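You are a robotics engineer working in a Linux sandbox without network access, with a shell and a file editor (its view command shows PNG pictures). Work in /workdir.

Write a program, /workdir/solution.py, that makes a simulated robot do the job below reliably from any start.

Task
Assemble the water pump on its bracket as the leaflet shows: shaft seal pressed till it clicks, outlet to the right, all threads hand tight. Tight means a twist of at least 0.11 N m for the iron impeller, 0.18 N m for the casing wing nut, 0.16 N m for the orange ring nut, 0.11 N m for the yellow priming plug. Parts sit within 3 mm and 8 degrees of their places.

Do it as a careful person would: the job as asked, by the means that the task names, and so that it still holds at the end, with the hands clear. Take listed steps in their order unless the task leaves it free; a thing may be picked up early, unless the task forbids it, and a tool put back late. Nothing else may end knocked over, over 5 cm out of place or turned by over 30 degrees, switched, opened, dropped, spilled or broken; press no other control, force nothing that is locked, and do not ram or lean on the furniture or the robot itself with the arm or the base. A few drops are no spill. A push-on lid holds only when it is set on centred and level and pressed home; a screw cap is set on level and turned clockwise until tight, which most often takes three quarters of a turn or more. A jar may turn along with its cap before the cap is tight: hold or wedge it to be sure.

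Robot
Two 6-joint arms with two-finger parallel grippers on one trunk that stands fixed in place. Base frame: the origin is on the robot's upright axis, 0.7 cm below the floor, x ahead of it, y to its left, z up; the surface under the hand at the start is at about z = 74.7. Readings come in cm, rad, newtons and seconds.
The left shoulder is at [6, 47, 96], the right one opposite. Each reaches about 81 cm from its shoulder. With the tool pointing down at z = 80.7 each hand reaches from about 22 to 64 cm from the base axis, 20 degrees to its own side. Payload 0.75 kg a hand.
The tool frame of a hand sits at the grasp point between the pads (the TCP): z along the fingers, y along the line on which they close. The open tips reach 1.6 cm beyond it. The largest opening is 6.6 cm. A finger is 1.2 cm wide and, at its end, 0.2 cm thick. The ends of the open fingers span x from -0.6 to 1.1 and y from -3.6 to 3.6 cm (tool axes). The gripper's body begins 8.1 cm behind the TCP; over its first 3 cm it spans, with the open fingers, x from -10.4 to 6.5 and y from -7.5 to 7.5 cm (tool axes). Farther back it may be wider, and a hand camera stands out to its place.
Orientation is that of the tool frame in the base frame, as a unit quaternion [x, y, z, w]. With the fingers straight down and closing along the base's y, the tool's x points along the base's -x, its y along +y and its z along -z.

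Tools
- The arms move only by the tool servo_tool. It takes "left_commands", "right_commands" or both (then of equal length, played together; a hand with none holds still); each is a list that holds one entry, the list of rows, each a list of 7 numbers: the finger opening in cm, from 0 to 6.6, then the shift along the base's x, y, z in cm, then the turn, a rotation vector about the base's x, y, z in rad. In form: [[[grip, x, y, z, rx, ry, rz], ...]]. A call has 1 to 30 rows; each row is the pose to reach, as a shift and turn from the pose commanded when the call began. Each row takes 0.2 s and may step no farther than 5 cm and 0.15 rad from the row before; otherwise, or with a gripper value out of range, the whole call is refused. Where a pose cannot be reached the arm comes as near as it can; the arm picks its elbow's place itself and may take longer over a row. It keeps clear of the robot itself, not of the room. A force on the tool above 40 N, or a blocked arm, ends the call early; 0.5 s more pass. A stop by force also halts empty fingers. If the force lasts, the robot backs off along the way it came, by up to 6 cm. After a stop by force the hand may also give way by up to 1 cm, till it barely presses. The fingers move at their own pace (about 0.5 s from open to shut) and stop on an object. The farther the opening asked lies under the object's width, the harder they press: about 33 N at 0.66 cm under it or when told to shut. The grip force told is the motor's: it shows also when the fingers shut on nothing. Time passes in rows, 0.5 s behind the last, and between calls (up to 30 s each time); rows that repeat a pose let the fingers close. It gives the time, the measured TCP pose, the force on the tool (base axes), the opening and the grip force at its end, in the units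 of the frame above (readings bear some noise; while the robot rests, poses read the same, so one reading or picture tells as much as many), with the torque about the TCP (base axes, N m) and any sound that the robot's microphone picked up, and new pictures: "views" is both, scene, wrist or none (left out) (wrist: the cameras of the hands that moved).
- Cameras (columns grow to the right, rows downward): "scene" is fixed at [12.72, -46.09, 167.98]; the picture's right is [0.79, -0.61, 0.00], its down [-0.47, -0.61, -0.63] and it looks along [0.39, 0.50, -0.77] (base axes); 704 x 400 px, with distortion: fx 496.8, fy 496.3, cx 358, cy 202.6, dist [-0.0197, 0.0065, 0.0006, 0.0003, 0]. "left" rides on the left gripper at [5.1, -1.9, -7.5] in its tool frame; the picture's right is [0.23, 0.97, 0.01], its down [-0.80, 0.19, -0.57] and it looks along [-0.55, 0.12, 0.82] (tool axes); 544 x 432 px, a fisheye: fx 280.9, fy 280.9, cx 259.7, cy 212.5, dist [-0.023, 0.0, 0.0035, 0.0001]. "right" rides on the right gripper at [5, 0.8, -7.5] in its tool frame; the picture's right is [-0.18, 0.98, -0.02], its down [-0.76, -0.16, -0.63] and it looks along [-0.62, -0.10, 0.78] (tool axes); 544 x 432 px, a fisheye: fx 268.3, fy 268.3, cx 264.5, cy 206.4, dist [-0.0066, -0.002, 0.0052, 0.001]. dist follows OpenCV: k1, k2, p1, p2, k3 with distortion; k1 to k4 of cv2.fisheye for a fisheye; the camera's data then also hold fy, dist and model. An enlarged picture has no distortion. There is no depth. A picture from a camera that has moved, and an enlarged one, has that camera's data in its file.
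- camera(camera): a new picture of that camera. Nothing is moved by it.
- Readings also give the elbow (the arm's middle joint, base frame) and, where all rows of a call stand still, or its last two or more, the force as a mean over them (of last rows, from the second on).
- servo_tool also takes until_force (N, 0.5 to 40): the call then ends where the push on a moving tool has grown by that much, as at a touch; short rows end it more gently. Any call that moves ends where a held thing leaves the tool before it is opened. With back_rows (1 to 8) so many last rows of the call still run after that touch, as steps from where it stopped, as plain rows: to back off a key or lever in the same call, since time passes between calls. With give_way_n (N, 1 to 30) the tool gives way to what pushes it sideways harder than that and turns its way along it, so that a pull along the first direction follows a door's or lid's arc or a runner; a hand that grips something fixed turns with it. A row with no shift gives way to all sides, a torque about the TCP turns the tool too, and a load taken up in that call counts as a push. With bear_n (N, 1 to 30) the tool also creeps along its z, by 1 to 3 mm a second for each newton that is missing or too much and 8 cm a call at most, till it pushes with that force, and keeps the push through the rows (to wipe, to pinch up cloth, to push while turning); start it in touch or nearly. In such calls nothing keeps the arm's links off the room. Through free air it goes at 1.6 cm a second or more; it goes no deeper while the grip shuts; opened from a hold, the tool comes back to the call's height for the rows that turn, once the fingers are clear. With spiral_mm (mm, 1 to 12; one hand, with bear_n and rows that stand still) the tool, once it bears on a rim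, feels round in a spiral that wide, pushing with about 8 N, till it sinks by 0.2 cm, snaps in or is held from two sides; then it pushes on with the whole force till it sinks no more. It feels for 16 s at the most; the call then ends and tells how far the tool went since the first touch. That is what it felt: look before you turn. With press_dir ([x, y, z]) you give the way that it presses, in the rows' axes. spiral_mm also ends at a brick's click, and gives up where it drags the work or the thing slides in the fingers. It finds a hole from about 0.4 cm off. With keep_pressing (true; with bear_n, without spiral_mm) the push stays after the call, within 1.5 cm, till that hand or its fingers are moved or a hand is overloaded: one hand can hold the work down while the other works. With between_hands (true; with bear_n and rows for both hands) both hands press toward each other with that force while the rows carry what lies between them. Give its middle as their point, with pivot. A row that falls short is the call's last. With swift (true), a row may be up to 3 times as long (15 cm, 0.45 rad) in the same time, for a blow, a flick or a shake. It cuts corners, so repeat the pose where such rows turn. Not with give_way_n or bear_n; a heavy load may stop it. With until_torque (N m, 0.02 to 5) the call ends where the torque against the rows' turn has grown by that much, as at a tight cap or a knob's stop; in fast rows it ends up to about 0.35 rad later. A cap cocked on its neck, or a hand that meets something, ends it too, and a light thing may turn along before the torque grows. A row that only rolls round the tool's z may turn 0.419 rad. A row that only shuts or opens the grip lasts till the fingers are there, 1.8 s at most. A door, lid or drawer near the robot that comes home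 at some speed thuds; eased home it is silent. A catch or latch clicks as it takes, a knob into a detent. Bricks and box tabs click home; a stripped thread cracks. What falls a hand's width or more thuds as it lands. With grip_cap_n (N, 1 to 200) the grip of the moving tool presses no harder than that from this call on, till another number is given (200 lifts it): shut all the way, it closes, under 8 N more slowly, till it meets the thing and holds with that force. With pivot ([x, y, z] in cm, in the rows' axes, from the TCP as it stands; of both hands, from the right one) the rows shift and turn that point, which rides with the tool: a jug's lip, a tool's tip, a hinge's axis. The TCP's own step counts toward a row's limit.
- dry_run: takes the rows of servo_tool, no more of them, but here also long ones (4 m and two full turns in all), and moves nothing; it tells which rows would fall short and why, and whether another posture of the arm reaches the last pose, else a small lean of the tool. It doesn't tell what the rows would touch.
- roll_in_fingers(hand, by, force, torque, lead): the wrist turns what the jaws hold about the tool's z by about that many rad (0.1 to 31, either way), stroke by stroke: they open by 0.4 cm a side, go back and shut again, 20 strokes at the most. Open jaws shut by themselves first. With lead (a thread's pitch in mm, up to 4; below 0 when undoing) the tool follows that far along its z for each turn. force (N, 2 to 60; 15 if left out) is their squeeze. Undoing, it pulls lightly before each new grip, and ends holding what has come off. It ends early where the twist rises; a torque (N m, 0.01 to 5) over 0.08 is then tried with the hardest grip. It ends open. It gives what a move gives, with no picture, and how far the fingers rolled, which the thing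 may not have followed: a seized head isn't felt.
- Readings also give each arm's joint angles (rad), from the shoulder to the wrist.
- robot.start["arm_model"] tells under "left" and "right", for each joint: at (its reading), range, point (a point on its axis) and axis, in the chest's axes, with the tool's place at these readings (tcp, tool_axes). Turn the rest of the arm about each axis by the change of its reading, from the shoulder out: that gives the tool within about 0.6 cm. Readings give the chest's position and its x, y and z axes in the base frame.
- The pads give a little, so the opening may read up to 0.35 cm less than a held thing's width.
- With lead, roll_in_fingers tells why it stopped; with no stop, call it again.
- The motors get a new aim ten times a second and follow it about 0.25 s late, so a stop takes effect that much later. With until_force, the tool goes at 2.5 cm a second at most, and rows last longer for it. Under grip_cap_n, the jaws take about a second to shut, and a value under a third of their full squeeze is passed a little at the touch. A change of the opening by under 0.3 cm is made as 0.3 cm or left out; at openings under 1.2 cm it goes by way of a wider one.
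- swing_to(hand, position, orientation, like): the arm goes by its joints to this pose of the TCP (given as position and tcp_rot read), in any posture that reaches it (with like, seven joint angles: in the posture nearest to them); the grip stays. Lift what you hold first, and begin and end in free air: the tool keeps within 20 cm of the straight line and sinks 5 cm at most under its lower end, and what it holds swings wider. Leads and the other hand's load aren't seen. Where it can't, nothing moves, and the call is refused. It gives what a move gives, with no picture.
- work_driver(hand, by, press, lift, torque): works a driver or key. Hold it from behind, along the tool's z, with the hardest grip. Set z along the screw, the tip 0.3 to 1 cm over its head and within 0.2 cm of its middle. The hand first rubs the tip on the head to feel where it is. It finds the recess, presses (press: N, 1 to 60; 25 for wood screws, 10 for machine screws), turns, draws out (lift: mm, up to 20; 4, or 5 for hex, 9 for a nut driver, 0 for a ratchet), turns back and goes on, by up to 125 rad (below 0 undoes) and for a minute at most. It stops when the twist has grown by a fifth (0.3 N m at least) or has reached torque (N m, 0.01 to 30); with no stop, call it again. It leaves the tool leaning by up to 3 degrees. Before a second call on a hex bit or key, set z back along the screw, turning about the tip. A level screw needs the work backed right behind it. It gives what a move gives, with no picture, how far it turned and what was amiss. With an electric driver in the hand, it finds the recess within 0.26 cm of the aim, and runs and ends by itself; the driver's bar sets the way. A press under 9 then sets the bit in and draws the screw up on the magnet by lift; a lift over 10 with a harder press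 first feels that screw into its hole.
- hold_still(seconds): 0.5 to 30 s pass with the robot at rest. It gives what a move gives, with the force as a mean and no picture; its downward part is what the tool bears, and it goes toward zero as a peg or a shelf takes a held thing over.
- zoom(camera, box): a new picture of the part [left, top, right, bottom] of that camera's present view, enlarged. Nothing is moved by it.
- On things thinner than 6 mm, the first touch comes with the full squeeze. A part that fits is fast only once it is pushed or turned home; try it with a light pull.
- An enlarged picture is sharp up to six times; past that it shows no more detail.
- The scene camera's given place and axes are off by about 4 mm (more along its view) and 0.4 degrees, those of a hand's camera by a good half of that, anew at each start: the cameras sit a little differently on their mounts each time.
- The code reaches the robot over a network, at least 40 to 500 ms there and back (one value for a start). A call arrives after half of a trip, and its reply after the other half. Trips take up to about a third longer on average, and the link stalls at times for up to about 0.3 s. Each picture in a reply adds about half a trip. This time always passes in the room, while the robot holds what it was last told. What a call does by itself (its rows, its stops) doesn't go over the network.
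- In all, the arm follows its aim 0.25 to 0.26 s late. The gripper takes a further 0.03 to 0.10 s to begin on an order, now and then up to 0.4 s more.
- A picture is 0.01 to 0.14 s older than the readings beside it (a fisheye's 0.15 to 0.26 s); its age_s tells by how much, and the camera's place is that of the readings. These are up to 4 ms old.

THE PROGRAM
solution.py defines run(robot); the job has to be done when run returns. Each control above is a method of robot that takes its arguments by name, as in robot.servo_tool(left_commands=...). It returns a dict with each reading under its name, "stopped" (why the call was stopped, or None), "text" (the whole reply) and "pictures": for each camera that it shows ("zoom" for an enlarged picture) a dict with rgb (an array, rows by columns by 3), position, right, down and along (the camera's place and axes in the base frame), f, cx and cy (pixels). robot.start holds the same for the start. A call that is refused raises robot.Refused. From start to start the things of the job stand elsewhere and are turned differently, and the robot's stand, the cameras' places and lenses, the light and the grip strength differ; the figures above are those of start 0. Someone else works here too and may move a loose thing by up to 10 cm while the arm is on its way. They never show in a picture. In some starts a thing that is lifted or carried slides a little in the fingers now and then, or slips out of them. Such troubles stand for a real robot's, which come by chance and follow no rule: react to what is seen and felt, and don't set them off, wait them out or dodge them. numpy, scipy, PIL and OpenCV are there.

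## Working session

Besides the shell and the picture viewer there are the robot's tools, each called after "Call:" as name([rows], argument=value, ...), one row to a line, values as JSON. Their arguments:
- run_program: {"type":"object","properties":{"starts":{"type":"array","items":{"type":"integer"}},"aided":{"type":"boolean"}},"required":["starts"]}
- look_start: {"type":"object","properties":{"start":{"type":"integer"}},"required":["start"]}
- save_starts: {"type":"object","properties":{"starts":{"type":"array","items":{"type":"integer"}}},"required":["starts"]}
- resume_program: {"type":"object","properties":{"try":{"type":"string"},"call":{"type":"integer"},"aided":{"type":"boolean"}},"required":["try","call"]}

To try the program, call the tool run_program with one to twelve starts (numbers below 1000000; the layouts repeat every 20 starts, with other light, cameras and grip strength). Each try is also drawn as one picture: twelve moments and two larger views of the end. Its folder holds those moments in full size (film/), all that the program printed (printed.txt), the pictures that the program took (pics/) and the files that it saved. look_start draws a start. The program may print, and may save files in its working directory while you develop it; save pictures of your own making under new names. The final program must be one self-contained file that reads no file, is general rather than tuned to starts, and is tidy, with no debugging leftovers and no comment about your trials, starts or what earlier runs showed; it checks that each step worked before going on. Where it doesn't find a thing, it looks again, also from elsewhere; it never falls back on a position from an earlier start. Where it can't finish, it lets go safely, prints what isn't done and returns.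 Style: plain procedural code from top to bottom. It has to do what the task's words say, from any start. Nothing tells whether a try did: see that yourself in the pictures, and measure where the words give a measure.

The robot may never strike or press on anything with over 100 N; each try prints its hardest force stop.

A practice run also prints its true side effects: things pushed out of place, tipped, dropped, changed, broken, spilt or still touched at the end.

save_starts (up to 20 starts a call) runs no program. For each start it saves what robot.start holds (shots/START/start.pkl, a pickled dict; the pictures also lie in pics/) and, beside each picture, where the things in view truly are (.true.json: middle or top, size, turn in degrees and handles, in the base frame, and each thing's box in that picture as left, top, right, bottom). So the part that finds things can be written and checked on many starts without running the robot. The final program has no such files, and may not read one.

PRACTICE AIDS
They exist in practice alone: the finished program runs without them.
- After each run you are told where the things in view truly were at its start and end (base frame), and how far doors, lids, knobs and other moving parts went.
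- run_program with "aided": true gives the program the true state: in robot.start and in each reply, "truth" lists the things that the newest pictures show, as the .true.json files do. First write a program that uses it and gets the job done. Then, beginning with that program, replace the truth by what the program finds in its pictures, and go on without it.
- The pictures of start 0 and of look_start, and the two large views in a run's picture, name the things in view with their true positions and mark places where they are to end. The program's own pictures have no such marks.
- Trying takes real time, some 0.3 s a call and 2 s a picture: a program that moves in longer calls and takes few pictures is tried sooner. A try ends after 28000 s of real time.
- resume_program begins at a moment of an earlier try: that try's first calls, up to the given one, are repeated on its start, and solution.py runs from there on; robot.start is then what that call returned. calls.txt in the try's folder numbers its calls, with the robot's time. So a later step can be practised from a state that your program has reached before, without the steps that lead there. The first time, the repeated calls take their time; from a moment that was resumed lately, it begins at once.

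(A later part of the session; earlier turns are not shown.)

```bash
cd /workdir/dev; cat src/25_fit.py src/30_calib.py
```

```text
# ---------------------------------------------------------------- fitting solids to pictures

def edges_of(solids, eye):
    points, spans = [], []
    for kind, pose in solids:
        size = size_of(kind)
        for piece in SHAPES[kind][:1 if kind == "finger" else None]:
            middle, span = piece_edges(piece, carry_points(inv(pose), eye) / size)
            points.append(carry_points(pose, size * middle))
            spans.append(size * span @ pose[:3, :3].T)
    return np.vstack(points), np.vstack(spans)


def in_picture(view, points):
    pixels = project(view, points)
    inside = np.all((pixels > 4) & (pixels < np.subtract(view["rgb"].shape[1::-1], 5)), axis=-1)
    return inside & (unit(points - view["pose"][:3, 3]) @ view["pose"][:3, 2] > 0.55)


def hands_in(view):
    return [piece for tool, gap in view["grippers"].values() for piece in gripper_solids(tool, gap)]


def visible_edges(solids, view, screens=(), count=600):
    """Evenly spread points on the edges that the view shows, their pixels and their normals there."""
    eye = view["pose"][:3, 3]
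    points, spans = edges_of(solids, eye)
    pixels = project(view, points)
    spans = project(view, points + spans / 2) - project(view, points - spans / 2)
    length = np.cumsum(norm(spans, axis=1) * in_picture(view, points))
    chosen = np.flatnonzero(np.diff(length // max(2.0, length[-1] / count), prepend=0))
    chosen = chosen[in_sight(points[chosen], eye, [*solids, *screens, *hands_in(view)])]
    return points[chosen], pixels[chosen], unit(spans[chosen, ::-1] * [1, -1]), chosen


def softened(view):
    """The picture on a scale on which dark and light things have about equal contrast."""
    if "soft" not in view:
        blur = 0.6 if view.get("model") == "fisheye" else 0.9
        view["soft"] = cv2.GaussianBlur(np.log(view["rgb"].astype(np.float32) + 40), (0, 0), blur)
    return view["soft"]


def edge_peaks(view, pixels, normals, reach):
    """Strength (0 to 1) and exact offset of the edges met along each normal, pixel by pixel."""
    steps = np.arange(-reach - 2, reach + 3)
    line = pixels[:, None] + steps[:, None] * normals[:, None]
    rows = [cv2.remap(softened(view), (line + side * normals[:, None, ::-1] * [1, -1]).astype(np.float32), None,
                      cv2.INTER_LINEAR, borderMode=cv2.BORDER_REPLICATE) for side in (-1.5, 0, 1.5)]
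    mean = sum(rows) / 3
    across = norm(mean[:, 2:] - mean[:, :-2], axis=2) / 2
    along = norm(rows[2] - rows[0], axis=2)[:, 2:-2] / 3
    before, here, after = across[:, :-2], across[:, 1:-1], across[:, 2:]
    clean = np.maximum(here - 1.5 * along - 0.004, 0) * ((here > before) & (here >= after))
    return clean / (clean + 0.02), steps[2:-2] + np.clip((after - before) / (4 * here - 2 * before - 2 * after + 1e-9), -0.5, 0.5)


def pixel_slopes(view, points):
    return (project(view, points + 0.01 * np.eye(3)[:, None]) - project(view, points)) / 0.01


def edge_slopes(view, points, normals, centre):
    """Pixels along the normals for a turn about the centre, a shift, and a growth."""
    by_shift = np.sum(pixel_slopes(view, points) * normals, 2).T
    return np.c_[np.cross(points - centre, by_shift), by_shift, np.sum((points - centre) * by_shift, 1)]


def pulled_to_edges(strength, offset, expected, blur):
    """For each model point the offset of the edges near where it is expected, and how sure that is."""
    vote = strength * np.exp(-0.5 * ((offset - expected[..., None]) / blur) ** 2)
    total = vote.sum(-1)
    return (vote * offset).sum(-1) / (total + 1e-9), total / (total + 0.25)


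def middle_of(kind, pose):
    return carry_points(pose, size_of(kind) * UP * (solid(kind)["low"] + solid(kind)["high"]) / 2)


def fit(solids, views, spread, screens=(), blurs=(4, 2, 1.2), growth=1e-6, wobble=0.0015):
    """Move the solids as one until their edges lie on those of the pictures.

    spread is how far they may turn about and shift along x, y and z; wobble is each picture's own error.
    Returns the move, the share of the edges that were found, and by how much the solids seem larger.
    """
    centre = middle_of(*solids[0])
    spread = np.r_[spread, growth, np.repeat([wobble * view["f"] * (len(views) > 1) for view in views], 2)] + 1e-6
    state = np.zeros(len(spread))
    move, support = np.eye(4), 0.0
    for blur in blurs:
        found = []
        for number, view in enumerate(views):
            points, pixels, normals, _ = visible_edges([(kind, move @ pose) for kind, pose in solids], view, screens)
            if len(points) > 10:
                slopes = np.zeros((len(points), len(state)))
                slopes[:, :7] = edge_slopes(view, points, normals, centre + state[3:6])
                slopes[:, 7 + 2 * number:9 + 2 * number] = normals
                pixels += normals * (slopes[:, 6:] @ state[6:])[:, None]
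                found.append((slopes, *edge_peaks(view, pixels, normals, int(3 * blur + 3))))
        if not found:
            return move, 0.0, 0.0
        slopes, strength, offset = map(np.vstack, zip(*found))
        change = np.zeros(len(state))
        for _ in range(10):
            target, sure = pulled_to_edges(strength, offset, slopes @ change, blur)
            weighted = slopes.T * sure / (4 * blur ** 2)
            change = np.linalg.solve(weighted @ slopes + np.diag(spread ** -2), weighted @ target - state / spread ** 2)
        state += change
        move, support = frame(state[:3], centre + state[3:6]) @ frame(shift=-centre), sure.mean()
    return move, support, state[6]


def edge_energy(view, shrink):
    """For each of eight directions, how much more of an edge each pixel is than its surroundings."""
    maps = view.setdefault("energy", {})
    if shrink not in maps:
        small = cv2.resize(softened(view), None, fx=1 / shrink, fy=1 / shrink, interpolation=cv2.INTER_AREA)
        dx, dy = cv2.Scharr(small, -1, 1, 0) / 32, cv2.Scharr(small, -1, 0, 1) / 32
        slopes = [norm(dx * np.cos(angle) + dy * np.sin(angle), axis=2) for angle in np.arange(8, dtype=np.float32) * np.pi / 8]
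        clean = np.maximum(slopes - np.roll(slopes, 4, 0) - 0.006, 0)
        maps[shrink] = np.array([np.pad(cv2.GaussianBlur(edge, (0, 0), 0.7) - cv2.GaussianBlur(edge, (0, 0), 5), 1)
                                 for edge in clean / (clean + 0.06)], np.float16)
    return maps[shrink]


def best_shift(solids, views, reach, screens=()):
    """The shift within reach (along x, y and z) at which the solids' edges meet the most edges, and its score."""
    centre = middle_of(*solids[0])
    step = max(0.08, (np.prod(np.add(reach, 0.05)) / 1000) ** (1 / 3))
    shifts = np.column_stack(combinations(*[np.linspace(-far, far, 2 * round(far / step) + 1) * (far > step / 2) for far in reach]))
    shifts = shifts.astype(np.float32)
    scores, count = np.zeros(len(shifts)), 20
    for view in views:
        points, pixels, normals, _ = visible_edges(solids, view, screens, 300)
        shrink = 2 ** int(np.clip(np.log2(1.4 * step * view["f"] / norm(centre - view["pose"][:3, 3])), 0, 3))
        energy = edge_energy(view, shrink)
        slopes = np.array([*pixel_slopes(view, points), pixels + 0.5 + shrink], np.float32) / shrink
        columns, rows = (np.clip(np.insert(shifts, 3, 1, 1) @ slopes[..., axis], 0, energy.shape[2 - axis] - 1).astype(np.int16)
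                         for axis in (0, 1))
        direction = np.round(np.arctan2(normals[:, 1], normals[:, 0]) * 8 / np.pi).astype(int) % 8
        scores += energy[direction, rows, columns].sum(1, np.float32)
        count += len(pixels)
    scores *= 1 - 0.05 * np.sum((shifts / np.add(reach, 0.05)) ** 2, 1)
    return shifts[scores.argmax()], scores.max() / count


def locate(kind, guesses, views, reach, turn=0.05, screens=(), tries=2):
    """The best pose of a solid near any of the guessed ones, and the share of its edges that the views show there."""
    rough = [(*best_shift([(kind, guess)], views[-3:], reach, screens), guess) for guess in np.reshape(guesses, (-1, 4, 4))]
    results = []
    for shift, _, guess in sorted(rough, key=itemgetter(1))[-tries:]:
        move, support, _ = fit([(kind, shifted(guess, shift))], views, np.r_[np.ones(3) * turn, np.minimum(reach, 0.5)], screens)
        results.append((move @ shifted(guess, shift), support))
    return max(results, key=itemgetter(1))


# ---------------------------------------------------------------- self-calibration

# x, y to the hand's own side, z, lean, direction of the lean from straight out, roll
SURVEY = [(33, 18, 96, 0.00, 0.0, -0.6), (34, 2, 95, 0.10, 0.0, 0.7), (42, 4, 99, 0.25, -1.2, 1.3),
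          (50, 3, 95, 0.35, 0.6, -0.4), (47, 16, 100, 0.25, 1.3, -1.2), (58, 16, 94, 0.30, -0.3, 0.3),
          (44, 28, 94, 0.00, 0.0, 1.5), (55, 27, 97, 0.05, 0.0, 2.5), (58, 28, 99, 0.20, 0.0, -1.3),
          (62, 38, 95, 0.25, -0.9, -0.4), (54, 40, 99, 0.05, 0.0, 1.2), (50, 44, 98, 0.30, 1.2, 0.0),
          (52, 50, 99, 0.00, 0.0, -2.5), (43, 58, 99, 0.10, 0.0, -1.2), (30, 55, 98, 0.05, 0.0, -0.1),
          (44, 43, 99, 0.00, 0.0, 1.9), (33, 41, 97, 0.10, -1.0, 1.0), (34, 42, 96, 0.15, 0.0, -1.6),
          (32, 30, 98, 0.35, 0.0, 0.2)]


def survey(hand):
    """Pictures of the hand's half of the bench from many sides."""
    side = 1 if hand == "left" else -1
    views = []
    for x, y, z, lean, direction, roll in SURVEY:
        point = np.array([x, side * y, z], float)
        swing(hand, leaning(point, heading(hand, point) - side * direction, lean, -side * (roll + direction)), FULL_OPEN)
        command("hold_still", seconds=0.5)
        views.append(snapshot(hand))
    park(hand)
    return views


def find_fingers(hand, views):
    """What stays dark in all of one hand's pictures is its fingers: mask them, and set the camera's mount by them."""
    steady = np.mean([view["rgb"] for view in views], axis=0).astype(np.uint8)
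    bright = cv2.GaussianBlur(steady.max(axis=2), (0, 0), 2)
    ARM[hand]["clear"] = cv2.erode((bright > 0.55 * np.percentile(bright, 80)).astype(np.uint8), np.ones((11, 11)))
    view = dict(ARM[hand]["lens"], rgb=steady, pose=ARM[hand]["mount"], grippers={})
    fingers = gripper_solids(np.eye(4), views[0]["grippers"][hand][1])[:2]
    shift, _ = best_shift(fingers, [view], [0.6, 0.6, 0.6])
    move, _, _ = fit([(kind, shifted(pose, shift)) for kind, pose in fingers], [view], np.repeat([0.004, 0.3], 3),
                     blurs=(5, 3, 1.5, 1, 0.7))
    ARM[hand]["seen mount"] = inv(move @ frame(shift=shift)) @ ARM[hand]["mount"]


def bench_plane(points):
    """Height at the base's axis and slopes of the nearly level plane that holds the most widely spread points."""
    points = points[(abs(points[:, 0] - 50) < 30) & (abs(points[:, 1]) < 55)]
    crowd = (norm(points[:, None] - points, axis=2) < 4).sum(1)
    planes = np.column_stack(combinations(np.arange(-12, 3, 0.1) + np.median(points[:, 2]), *[np.linspace(-0.015, 0.015, 7)] * 2))
    basis = np.c_[np.ones(len(points)), points[:, :2]].astype(np.float32)
    return planes[((abs(planes.astype(np.float32) @ basis.T - points[:, 2].astype(np.float32)) < 0.2) @ crowd ** -0.8).argmax()]


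def features_of(view):
    spots, looks = cv2.SIFT_create(1500, contrastThreshold=0.008).detectAndCompute(
        cv2.cvtColor(view["rgb"], cv2.COLOR_RGB2GRAY), ARM[view["camera"]]["clear"])
    return lens_rays(view, np.array([spot.pt for spot in spots]) - 0.25), np.sqrt(looks / looks.sum(axis=1, keepdims=True))


def feature_tracks(views, features, guided):
    """Spots seen in three or more pictures: for each sighting its picture, its spot and its ray."""
    rays, looks = zip(*features)
    sights = [(ray @ view["pose"][:3, :3].T).astype(np.float32) for ray, view in zip(rays, views)]
    first = np.cumsum([0] + [len(ray) for ray in rays])
    gazes = np.array([carry_points(view["pose"], 30 * UP) for view in views])
    links = []
    for i in range(len(views)):
        for j in np.flatnonzero(norm(gazes[:i] - gazes[i], axis=1) < 36):
            slack = 0.2 if not guided else 0.006 if views[i]["camera"] == views[j]["camera"] else 0.025
            planes = unit(np.cross(sights[i], views[j]["pose"][:3, 3] - views[i]["pose"][:3, 3])).astype(np.float32)
            distance = np.where(abs(planes @ sights[j].T) < slack, 1 - looks[i] @ looks[j].T, np.float32(0.14))
            there, best = distance.argmin(axis=1), distance.min(axis=1)
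            distance[np.arange(len(there)), there] = 1
            here = np.flatnonzero(best < 0.55 * distance.min(axis=1))
            there = there[here]
            if not guided and len(set(there)) >= 20:
                flat = [ray[:, :2] / ray[:, 2:] for ray in (rays[i][here], rays[j][there])]
                agree = cv2.findEssentialMat(*flat, np.eye(3), cv2.RANSAC, 0.99, 0.005, 200)[1].ravel() > 0
                here, there = here[agree], there[agree]
            if len(set(there)) >= (6 if guided else 20):
                links.append(np.c_[first[i] + here, first[j] + there])
    links = np.vstack(links)
    graph = sparse.coo_matrix((np.ones(len(links)), links.T), (first[-1], first[-1]))
    spot = connected_components(graph, directed=False)[1]
    picture = np.repeat(np.arange(len(views)), np.diff(first))
    sightings = np.bincount(spot)
    distinct = np.bincount(np.unique(spot * len(views) + picture) // len(views))
    keep = ((sightings >= 3) & (distinct == sightings))[spot]
    return picture[keep], np.unique(spot[keep], return_inverse=True)[1], np.vstack(rays)[keep]


def adjust_bundle(views, picture, spot, rays):
    """Bundle adjustment for the arms' errors and the height of the level bench. Returns the spots in space."""
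    count = len(views)
    spread = np.r_[np.tile(np.repeat([0.008, 0.05, 0.003, 0.06, 0.004, 0.2], 3), 2), np.tile(np.repeat([0.001, 0.03], 3), count)]

    def arm_model(hand, own):
        shoulder = frame(shift=ARM[hand]["shoulder"])
        return dict(offsets=own[:6], mount=nudged(ARM[hand]["seen mount"], own[6:12]), base=nudged(shoulder, own[12:]) @ inv(shoulder))

    def camera_poses(state):
        poses = []
        for hand, own in zip(HANDS, state[:36].reshape(2, 18)):
            arm = arm_model(hand, own)
            read = np.array([view["read"] for view in views if view["camera"] == hand])
            poses.append(arm["base"] @ with_offsets(hand, read, arm["offsets"]) @ arm["mount"])
        return nudged(np.concatenate(poses), state[36:].reshape(-1, 6))

    def triangulate(poses):
        sight = np.einsum("nij,nj->ni", poses[picture, :3, :3], rays)
        across = np.eye(3) - sight[:, :, None] * sight[:, None]
        matrix, target = np.zeros((spot.max() + 1, 3, 3)), np.zeros((spot.max() + 1, 3, 1))
        np.add.at(matrix, spot, across + 1e-3 * np.eye(3))
        np.add.at(target, spot, across @ poses[picture, :3, 3:] + 1e-3 * (poses[picture, :3, 3] + 35 * sight)[..., None])
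        return np.linalg.solve(matrix, target)[..., 0]

    state = np.zeros(len(spread))
    for step in range(30):
        poses = camera_poses(state)
        if step in (0, 5, 10, 16):
            points = triangulate(poses)
        offset = points[spot] - poses[picture, :3, 3]
        reach, toward = np.maximum(norm(offset, axis=1), 5), unit(offset)
        sight = np.einsum("nij,nj->ni", poses[picture, :3, :3], rays)
        miss = norm(toward - sight, axis=1)
        noise = max(0.0015, 0.05 * 0.8 ** step)
        weight = 1 / np.hypot(noise, miss)
        by_point = (np.eye(3) - toward[:, :, None] * toward[:, None]) / reach[:, None, None]
        blocks = np.concatenate([np.cross(np.eye(3), sight[:, None]), -by_point, by_point], 2) * weight[:, None, None]
        columns = np.c_[6 * picture[:, None] + np.arange(6), 6 * count + 3 * spot[:, None] + np.arange(3)]
        slope = sparse.csr_matrix((blocks.ravel(), (np.repeat(np.arange(3 * len(miss)), 9),
                                                    np.repeat(columns, 3, axis=0).ravel())))
        pull = slope.T @ ((toward - sight) * weight[:, None]).ravel()
        normal = (slope.T @ slope).tocsc()
        cut = 6 * count
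        level = np.zeros(points.shape)
        if step == 22:
            plane = bench_plane(points)
            ROOM["bench"] = plane @ [1, 50, 0]
        if step >= 22:
            above = points[:, 2] - (plane[0] + points[:, :2] @ plane[1:] if step == 22 else ROOM["bench"])
            level[:, 2] = (abs(above) < 0.4) * (abs(points[:, 1]) < 55) / (0.08 ** 2 + 2 * above ** 2)
            pull[cut:] += (level * (points - ROOM["bench"])).ravel()
        own = (normal[cut:, cut:] + sparse.diags(2e-3 + level.ravel())).tobsr((3, 3))
        own = sparse.bsr_matrix((inv(own.data), own.indices, own.indptr))
        mixed = normal[:cut, cut:]
        chain = np.hstack([np.column_stack([twist_between(poses, camera_poses(state + probe)).ravel() / 1e-4
                                            for probe in 1e-4 * np.eye(len(state))[:36]]), np.eye(cut)])
        reduced = chain.T @ (normal[:cut, :cut] - mixed @ own @ mixed.T).toarray() @ chain
        change = -np.linalg.solve(reduced + np.diag(spread ** -2),
                                  chain.T @ (pull[:cut] - mixed @ (own @ pull[cut:])) + state / spread ** 2)
        state += change
        points -= np.clip((own @ (pull[cut:] + mixed.T @ (chain @ change))).reshape(-1, 3), -5, 5)
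    for hand, own in zip(HANDS, state[:36].reshape(2, 18)):
        ARM[hand].update(arm_model(hand, own))
    for view, pose in zip(views, camera_poses(state)):
        view.update(pose=pose, grippers={view["camera"]: (pose @ inv(ARM[view["camera"]]["mount"]), FULL_OPEN)})
    return points[np.bincount(spot, miss < 0.003) >= 3]


def calibrate(views):
    for hand in HANDS:
        find_fingers(hand, [view for view in views if view["camera"] == hand])
    features = [features_of(view) for view in views]
    for guided in (False, True):
        ROOM["spots"] = adjust_bundle(views, *feature_tracks(views, features, guided))
```

```bash
cd /workdir/dev; cat src/35_find.py src/38_search.py
```

```text
# ---------------------------------------------------------------- finding things on the bench

CELL = 0.15
MAP_X, MAP_Y = 18 + CELL * np.arange(468), -66 + CELL * np.arange(852)


# per kind: its colour as tone() gives it, its circles as radius and height, and the tilts at which it can lie (degrees)
LOOKS = {
    "bracket": ((0, 0, 0), [(5.5, 3.2), (4.2, 3.5)], [], 0.5),
    "casing": ((-0.41, 0.5, -0.47), [(4.9, 3.7), (1.58, 6.73)], [30, 100, 150], 0.55),
    "diffuser": ((0.01, -0.01, 0.19), [(4.1, 3.1), (1.19, 4.97)], [20, 90, 147], 0.5),
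    "gasket": ((0.06, -0.06, -0.7), [(4.6, 0.2), (5.2, 0.2)], [8], 0.55),
    "impeller": ((0.02, 0.04, -0.5), [(3.35, 0.3), (0.88, 2.5)], [15, 155], 0.57),
    "ring nut": ((0.34, -0.44, -0.16), [(2.55, 2), (1.27, 2.1)], [180, 15, 90], 0.55),
    "neck ring": ((0.53, -0.13, -0.38), [(1.6, 0.55), (2.22, 0.55)], [15], 0.6),
    "hose tail": ((-0.02, 0.06, -0.17), [(1.97, 0.3), (0.85, 4.38), (1.15, 4.3)], [180, 20, 100], 0.6),
    "valve": ((0.08, -0.08, -0.72), [(1.98, 1), (0.75, 2.2)], [180, 20, 50, 135], 0.6),
    "washer": ((-0.2, -0.36, 0.04), [(0.68, 0.2), (1.1, 0.2)], [25], 0.6),
    "seal": ((0.08, -0.05, -0.76), [(1.22, 1.16), (0.62, 1.16)], [180, 25, 90], 0.58),
    "plug": ((0.16, -0.71, -0.16), [(1.1, 1.1)], [90, 63, 120, 180], 0.4),
    "shim": ((0.16, -0.42, -0.08), [(1.115, 0.15), (0.615, 0.15)], [25], 0.56),
    "wing nut": ((0.12, -0.23, -0.5), [(0.6, 0.8), (0.315, 0.87)], [180, 36, 98], 0.43),
}


def tone(view, rgb):
    """Red and blue against green, and brightness, as logarithms and against the colour of the bracket."""
    return np.log(rgb + np.float32(8)) @ np.float32([[1, 0, 0], [-1, -1, 1], [0, 1, 0]]) - ARM[view["camera"]]["cast"]


def laid_flat(view):
    """The picture laid onto the bench and weighted: its edges' direction (two channels) and strength, its tone, and 1."""
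    if "flat" in view:
        return view["flat"]
    ground = np.stack(np.broadcast_arrays(MAP_X[1::3, None], MAP_Y[1::3], ROOM["bench"]), -1)
    coarse = np.dstack([project(view, ground), np.clip(2.5 * unit(view["pose"][:3, 3] - ground)[..., 2] - 1.05, 0, 1)])
    columns, rows, steep = cv2.split(cv2.resize(coarse.astype(np.float32), None, fx=3, fy=3))
    flat, colour = (cv2.remap(image, columns, rows, cv2.INTER_LINEAR, borderMode=cv2.BORDER_REPLICATE)
                    for image in (softened(dict(view)), tone(view, view["rgb"])))
    dx, dy = cv2.Scharr(flat, -1, 0, 1) / 32, cv2.Scharr(flat, -1, 1, 0) / 32
    even, odd = (cv2.transform(term, np.ones((1, 3))) for term in (dx * dx - dy * dy, 2 * dx * dy))
    power = np.hypot(even, odd) + 0.05 ** 2
    weight = 100 * cv2.remap(ARM[view["camera"]]["clear"], columns, rows, cv2.INTER_NEAREST) * steep
    channels = cv2.merge([even / power, odd / power, 1 - 0.05 ** 2 / power, *cv2.split(colour), np.ones_like(power)])
    left, top, width, height = cv2.boundingRect((weight > 0).astype(np.uint8))
    flat = np.clip(np.round(channels * weight[..., None]), -127, 127)[top:top + height + 1, left:left + width + 1]
    return view.setdefault("flat", (flat.astype(np.int8), (left, top)))


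def layer_of(views, height):
    """The mean of the views' channels, each moved to where it shows things of that height over the bench."""
    total = np.zeros((len(MAP_X), len(MAP_Y), 7), np.int16)
    for view in views:
        channels, corner = laid_flat(view)
        eye = view["pose"][:3, 3] - [MAP_X[0], MAP_Y[0], ROOM["bench"]]
        share = height / eye[2]
        if share < 0.7:
            warp = np.c_[np.eye(2) * (1 - share), np.multiply(corner, 1 - share) + share * eye[1::-1] / CELL]
            total += cv2.warpAffine(channels.astype(np.int16), warp, total.shape[1::-1])
    return np.moveaxis(total / (total[..., 6:] + np.float32(20)), 2, 0).astype(np.float16)


def smoothed(channel, width):
    return cv2.GaussianBlur(channel.astype(np.float32), (0, 0), width / CELL)


def roundness(layer, radius):
    """For each cell, how well the layer's edges run round it at that radius."""
    reach = int(1.1 * radius / CELL) + 3
    x, y = np.mgrid[-reach:reach + 1, -reach:reach + 1] * CELL
    band = np.exp(-0.5 * ((np.hypot(x, y) - radius) / (0.07 + 0.015 * radius)) ** 2)
    return np.maximum(0, sum(cv2.filter2D(channel.astype(np.float32), -1, band * wave(2 * np.arctan2(y, x)) / band.sum())
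                             for channel, wave in zip(layer, (np.cos, np.sin))))


def lumpiness(layer, radius):
    """For each cell, how many more edges of mixed directions the layer has within that radius than farther out."""
    inner, outer = (smoothed(layer[2], width) - np.hypot(smoothed(layer[0], width), smoothed(layer[1], width))
                    for width in (0.5 * radius, 1.2 * radius))
    return np.maximum(0, inner - outer)


def colour_misfit(kind, tones, near=False):
    """How far the tones are from the kind's own, which is deeper and darker close under the hand."""
    colour = np.float32(LOOKS[kind][0]) * np.float32([1 + near / 4, 1 + near / 4, 1]) - np.float32([0, 0, near / 3])
    spread = np.float32([0.06, 0.2 if kind in ("shim", "wing nut") else 0.08, 0.2]) + 0.2 * abs(colour)
    return np.sum(((tones - colour) / spread) ** 2, -1)


def likely_places(kind, layer_at, upright, count):
    """Where the middle of a thing of the kind may be, the likeliest place first."""
    circles, shape = np.multiply(LOOKS[kind][1], ROOM["size"]), solid(kind)
    feet = np.array([0] if kind == "bracket" else [0, 0.5, 1, 1.75])
    radius = norm(shape["high"] - shape["low"]) / 3
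    if upright:
        scores = [np.prod([roundness(layer_at(round(4 * (foot + z))), r) for r, z in circles], 0) ** (1 / len(circles))
                  for foot in feet]
    else:
        scores = [lumpiness(layer_at(round(4 * (foot + 0.6 * radius))), radius) for foot in feet[:3]]
    match = np.exp(-0.5 * colour_misfit(kind, np.dstack(layer_at(round(4 * circles[0, 1]) + 1)[3:6])))
    best = np.max(scores, 0) * (0.05 + smoothed(match, radius / 2)) ** (0.3 if upright else 0.8)
    cells = np.argwhere(best == ndimage.maximum_filter(best, 15))
    return [np.array([MAP_X[i], MAP_Y[j], ROOM["bench"] + feet[np.argmax([score[i, j] for score in scores])] + shape["high"][2] / 2])
            for i, j in cells[np.argsort(-best[tuple(cells.T)])[:count]]]


def views_of(point, radius, views, count=5):
    """Cuttings around the point from the views that show it best, the best one last."""
    chosen = []
    for view in views:
        column, row = project(view, point).astype(int)
        offset = view["pose"][:3, 3] - point
        if in_picture(view, point) and ARM[view["camera"]]["clear"][row, column]:
            half = int(1.3 * radius * view["f"] / norm(offset)) + 16
            left, top = max(column - half, 0), max(row - half, 0)
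            cutting = dict(view, rgb=view["rgb"][top:row + half, left:column + half], cx=view["cx"] - left, cy=view["cy"] - top)
            free = radius > 4 or in_sight(point[None], view["pose"][:3, 3], assembly())[0]
            chosen.append((free + offset[2] / norm(offset) ** 2.5, cutting))
    return [cutting for _, cutting in sorted(chosen, key=itemgetter(0))[-count:]]


def colour_of(kind, pose, views, screens=()):
    """The median tone that the views show on the solid."""
    samples = [np.zeros((1, 3))]
    for view in views:
        points = skin_of(kind, pose)
        points = points[in_picture(view, points)]
        points = points[in_sight(points, view["pose"][:3, 3], [(kind, pose), *screens, *hands_in(view)])]
        columns, rows = project(view, points).round().astype(int).T
        samples.append(tone(view, view["rgb"][rows, columns]))
    return np.median(np.vstack(samples), axis=0).astype(np.float32)


def ways_to_lie(kind, tilts, middle):
    """Poses with those tilts, in every direction that makes a difference, around the middle."""
    winged = kind in ("wing nut", "plug")
    turns = np.arange(0, np.pi, np.pi / 8) if winged else np.arange(0, 2 * np.pi, np.pi / 15) if kind == "casing" else [0]
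    poses = np.vstack([
        spin(1, np.radians(tilt)) @ spin(2, turns) if tilt % 180 == 0 else
        (spin(2, np.arange(12) * np.pi / 6)[:, None] @ spin(1, np.radians(tilt)) @ spin(2, turns[::4])).reshape(-1, 4, 4)
        for tilt in tilts])
    return frame(shift=middle) @ poses @ frame(shift=-middle_of(kind, np.eye(4)))


def recognise(kind, guesses, views, reach, screens, turn=0.2, tries=2):
    """The best pose near the guesses, and how much better than a doubtful likeness the thing there is (in shape and colour)."""
    pose, support = locate(kind, guesses, views, reach, turn, screens, tries)
    near = views[0].get("model") != "fisheye"
    return pose, support - LOOKS[kind][3] - 0.01 * colour_misfit(kind, colour_of(kind, pose, views, screens * near), near)


def raised_edges(views):
    """Points on edges above the bench: each view's edges take the height at which the other views agree most."""
    rays = []
    for number, view in enumerate(views):
        channels, corner = laid_flat(view)
        cells = np.argwhere((channels[..., 6] > 30) & (channels[..., 2] > 0.55 * channels[..., 6]))[::2]
        eye, ground = view["pose"][:3, 3] - [MAP_X[0], MAP_Y[0], ROOM["bench"]], cells + corner[::-1]
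        direction = unit(channels[tuple(cells.T)][:, :2].astype(float))
        rays.append(np.c_[ground, (eye[:2] / CELL - ground) / eye[2], direction, np.full(len(cells), number)].astype(np.float32))
    ground, slope, direction, number = np.split(np.vstack(rays), [2, 4, 6], axis=1)
    best, heights = np.full(len(ground), 0.25), np.zeros((len(ground), 1))
    for height in np.arange(0, 12, 0.35, dtype=np.float32):
        rows, columns = np.round(ground + height * slope).astype(int).T
        even, odd, share = layer_of(views, height)[[0, 1, 6]][:, rows, columns].astype(np.float32)
        seen = 0.2 * share / (1.001 - share)
        score = ((even * direction[:, 0] + odd * direction[:, 1]) * (seen + 0.2) - 0.8) / (seen + 0.5) * (1 - 0.015 * height)
        heights[score > best] = height
        best = np.maximum(best, score)
    voxel = np.array([0.45, 0.45, 0.7])
    cells = np.round(np.c_[(ground + heights * slope) * CELL, heights + 0.1] / voxel)
    cells, votes = np.unique(np.unique(np.c_[cells, number][cells[:, 2] > 0], axis=0)[:, :3], axis=0, return_counts=True)
    return cells[votes >= 3] * voxel + [MAP_X[0], MAP_Y[0], ROOM["bench"] - 0.2]


def map_obstacles():
    """Keep what stands on the bench and is no part of the kit, as columns of points."""
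    bench, points = ROOM["bench"], ROOM["edges"]
    for kind, pose in standing():
        points = points[distance_to(kind, pose, points) > (1.5 if kind in ("bracket", "casing") else 0.9)]
    points = points[KDTree(points).query(points, 4)[0][:, -1] < 1.2]
    tall = ROOM["spots"][ROOM["spots"][:, 2] > bench + 10]
    tall = tall[KDTree(tall).query(tall, 3)[0][:, -1] < 6]
    points = np.vstack([points, *(tall + 2 * step for step in np.vstack([np.eye(3), -np.eye(3)]))])
    points = np.vstack([points[points[:, 2] > bench + drop] - drop * UP for drop in np.arange(0.5, 10, 0.7)])
    ROOM["obstacles"] = KDTree(points[norm((points - BODY["bracket"]["pose"][:3, 3])[:, :2], axis=1) > 7.5])


def measure_bracket(place):
    """Set the bracket's pose and the kit's size, and bring both arms and both cameras' colours to agree on it."""
    guesses = frame(np.outer(np.arange(-1, 1.01, 0.08), UP), place * [1, 1, 0] + (ROOM["bench"] + 3.25) * UP)
    pose, support = locate("bracket", guesses, views_of(place, 10, ROOM["views"]), [0.4, 0.4, 0.4])
    if support < 0.4:
        raise Setback("the bracket is not in sight")
    BODY["bracket"] = dict(kind="bracket", pose=pose, hand=None, mounted=True)
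    views = {hand: [] for hand in HANDS}
    for hand in HANDS:
        for angle in heading(hand, place) + np.array([-1.1, 0, 1.1]):
            views[hand].append(look_at(pose[:3, 3] + 1.5 * UP, 8, [hand], np.array([-np.cos(angle), -np.sin(angle), 1.3])))
            ROOM["views"].append(snapshot(hand))
    for _ in range(3):
        moves, _, growths = zip(*(fit([("bracket", pose)], views[hand], [0.01, 0.01, 0.03, 0.3, 0.3, 0.3], blurs=(6, 3, 1.5, 1),
                                      growth=0.03) for hand in HANDS))
        seen = np.array(moves) @ pose
        pose = nudged(pose, twist_between(pose, seen).mean(0))
        ROOM["size"] *= 1 + np.mean(growths)
    BODY["bracket"]["pose"] = frame(UP * yaw_of(pose), pose[:3, 3])
    for hand, own in zip(HANDS, seen):
        ARM[hand]["cast"] = colour_of("bracket", own, views[hand])
        ARM[hand]["base"] = shifted(ARM[hand]["base"], (pose - own)[:3, 3])
        say(hand, 'reg', twist_between(own, BODY["bracket"]["pose"]) * [57, 57, 57, 10, 10, 10], np.array(growths) * 100)
    for view in ROOM["views"]:
        view.pop("flat", None)


def radius_of(kind):
    return norm(solid(kind)["high"] - solid(kind)["low"]) / 2.4


def usual_tilts(kind):
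    return LOOKS[kind][2][:2] if kind == "plug" else [0]


def inspect(name, pose, looks=1):
    """Look closely, from up to that many sides, at what may be the part; if it is, note its pose."""
    kind, wish = kind_of(name), None
    middle = middle_of(kind, pose)
    guesses = np.concatenate([[pose], ways_to_lie(kind, usual_tilts(kind), middle)[:30 * (kind != "casing")]])
    for _ in range(looks):
        view = look_at(middle, radius_of(kind) + 1.2, wish=wish)
        pose, likeness = recognise(kind, guesses, [view], [0.7, 0.7, 0.25], standing(name))
        say('inspect', name, pose[:3, 3] - UP * ROOM['bench'], 'tilt', np.degrees(tilt_of(pose)), likeness); show('inspect', view, [(kind, pose)], standing(name))
        if likeness > -0.06:
            BODY[name] = dict(kind=kind, pose=pose, hand=None, mounted=False)
            return True
        wish = carry_points(spin(2, 2.1), view["pose"][:3, 3] - middle)
    return False


def kind_of(name):
    return name.rstrip(" 123")


def search(name, views, layer_at, thorough):
    """Go through the places where the views may show the part until a close look bears one out."""
    kind, tried, doubtful = kind_of(name), [], []
    tilts = sorted({*usual_tilts(kind), *LOOKS[kind][2] * thorough})
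    orders = [False, True] if kind in ("wing nut", "plug") else [True, False][:1 + thorough]
    places = np.stack([likely_places(kind, layer_at, upright, 40) for upright in orders], 1).reshape(-1, 3)

    def taken(place):
        return any(distance_to(other, pose, place) < 0.05 if other in ("bracket", "gasket") or thorough and radius_of(other) > 3
                   else norm((place - middle_of(other, pose)) * [1, 1, 0.5]) < solid(other)["high"][0] for other, pose in standing())

    for place in places:
        cuttings = views_of(place, radius_of(kind) + 1.5, views)
        if len(tried) >= 10 or not cuttings or taken(place) or any(norm(place - other) < 0.8 for other in tried):
            continue
        tried.append(place)
        pose, likeness = recognise(kind, ways_to_lie(kind, tilts, place), cuttings, [1.2, 1.2, 0.7], assembly())
        if likeness > -0.06 and not taken(middle_of(kind, pose)):
            if likeness < 0.06:
                doubtful.append((-likeness, pose))
            elif inspect(name, pose, 3):
                return True
    return any(inspect(name, pose, 1 + thorough) for _, pose in sorted(doubtful, key=itemgetter(0))[:3])


def layers_of(views):
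    return lru_cache(10)(lambda quarters: layer_of(views, quarters / 4))


def take_stock():
    """Calibrate both arms on pictures of the bench, then find the bracket, the parts and the obstacles."""
    park("right")
    ROOM["views"] = views = survey("left") + survey("right")
    calibrate(views)
    ROOM["obstacles"] = KDTree(ROOM["spots"])
    measure_bracket(likely_places("bracket", layers_of(views), True, 1)[0])
    ROOM["edges"] = raised_edges(views)
    map_obstacles()
    layer_at = layers_of(views)
    for thorough in (False, True):
        for name in sorted(set(ORDER) - set(BODY), key=lambda name: (list(LOOKS).index(kind_of(name)), name)):
            search(name, views, layer_at, thorough)
    map_obstacles()
```

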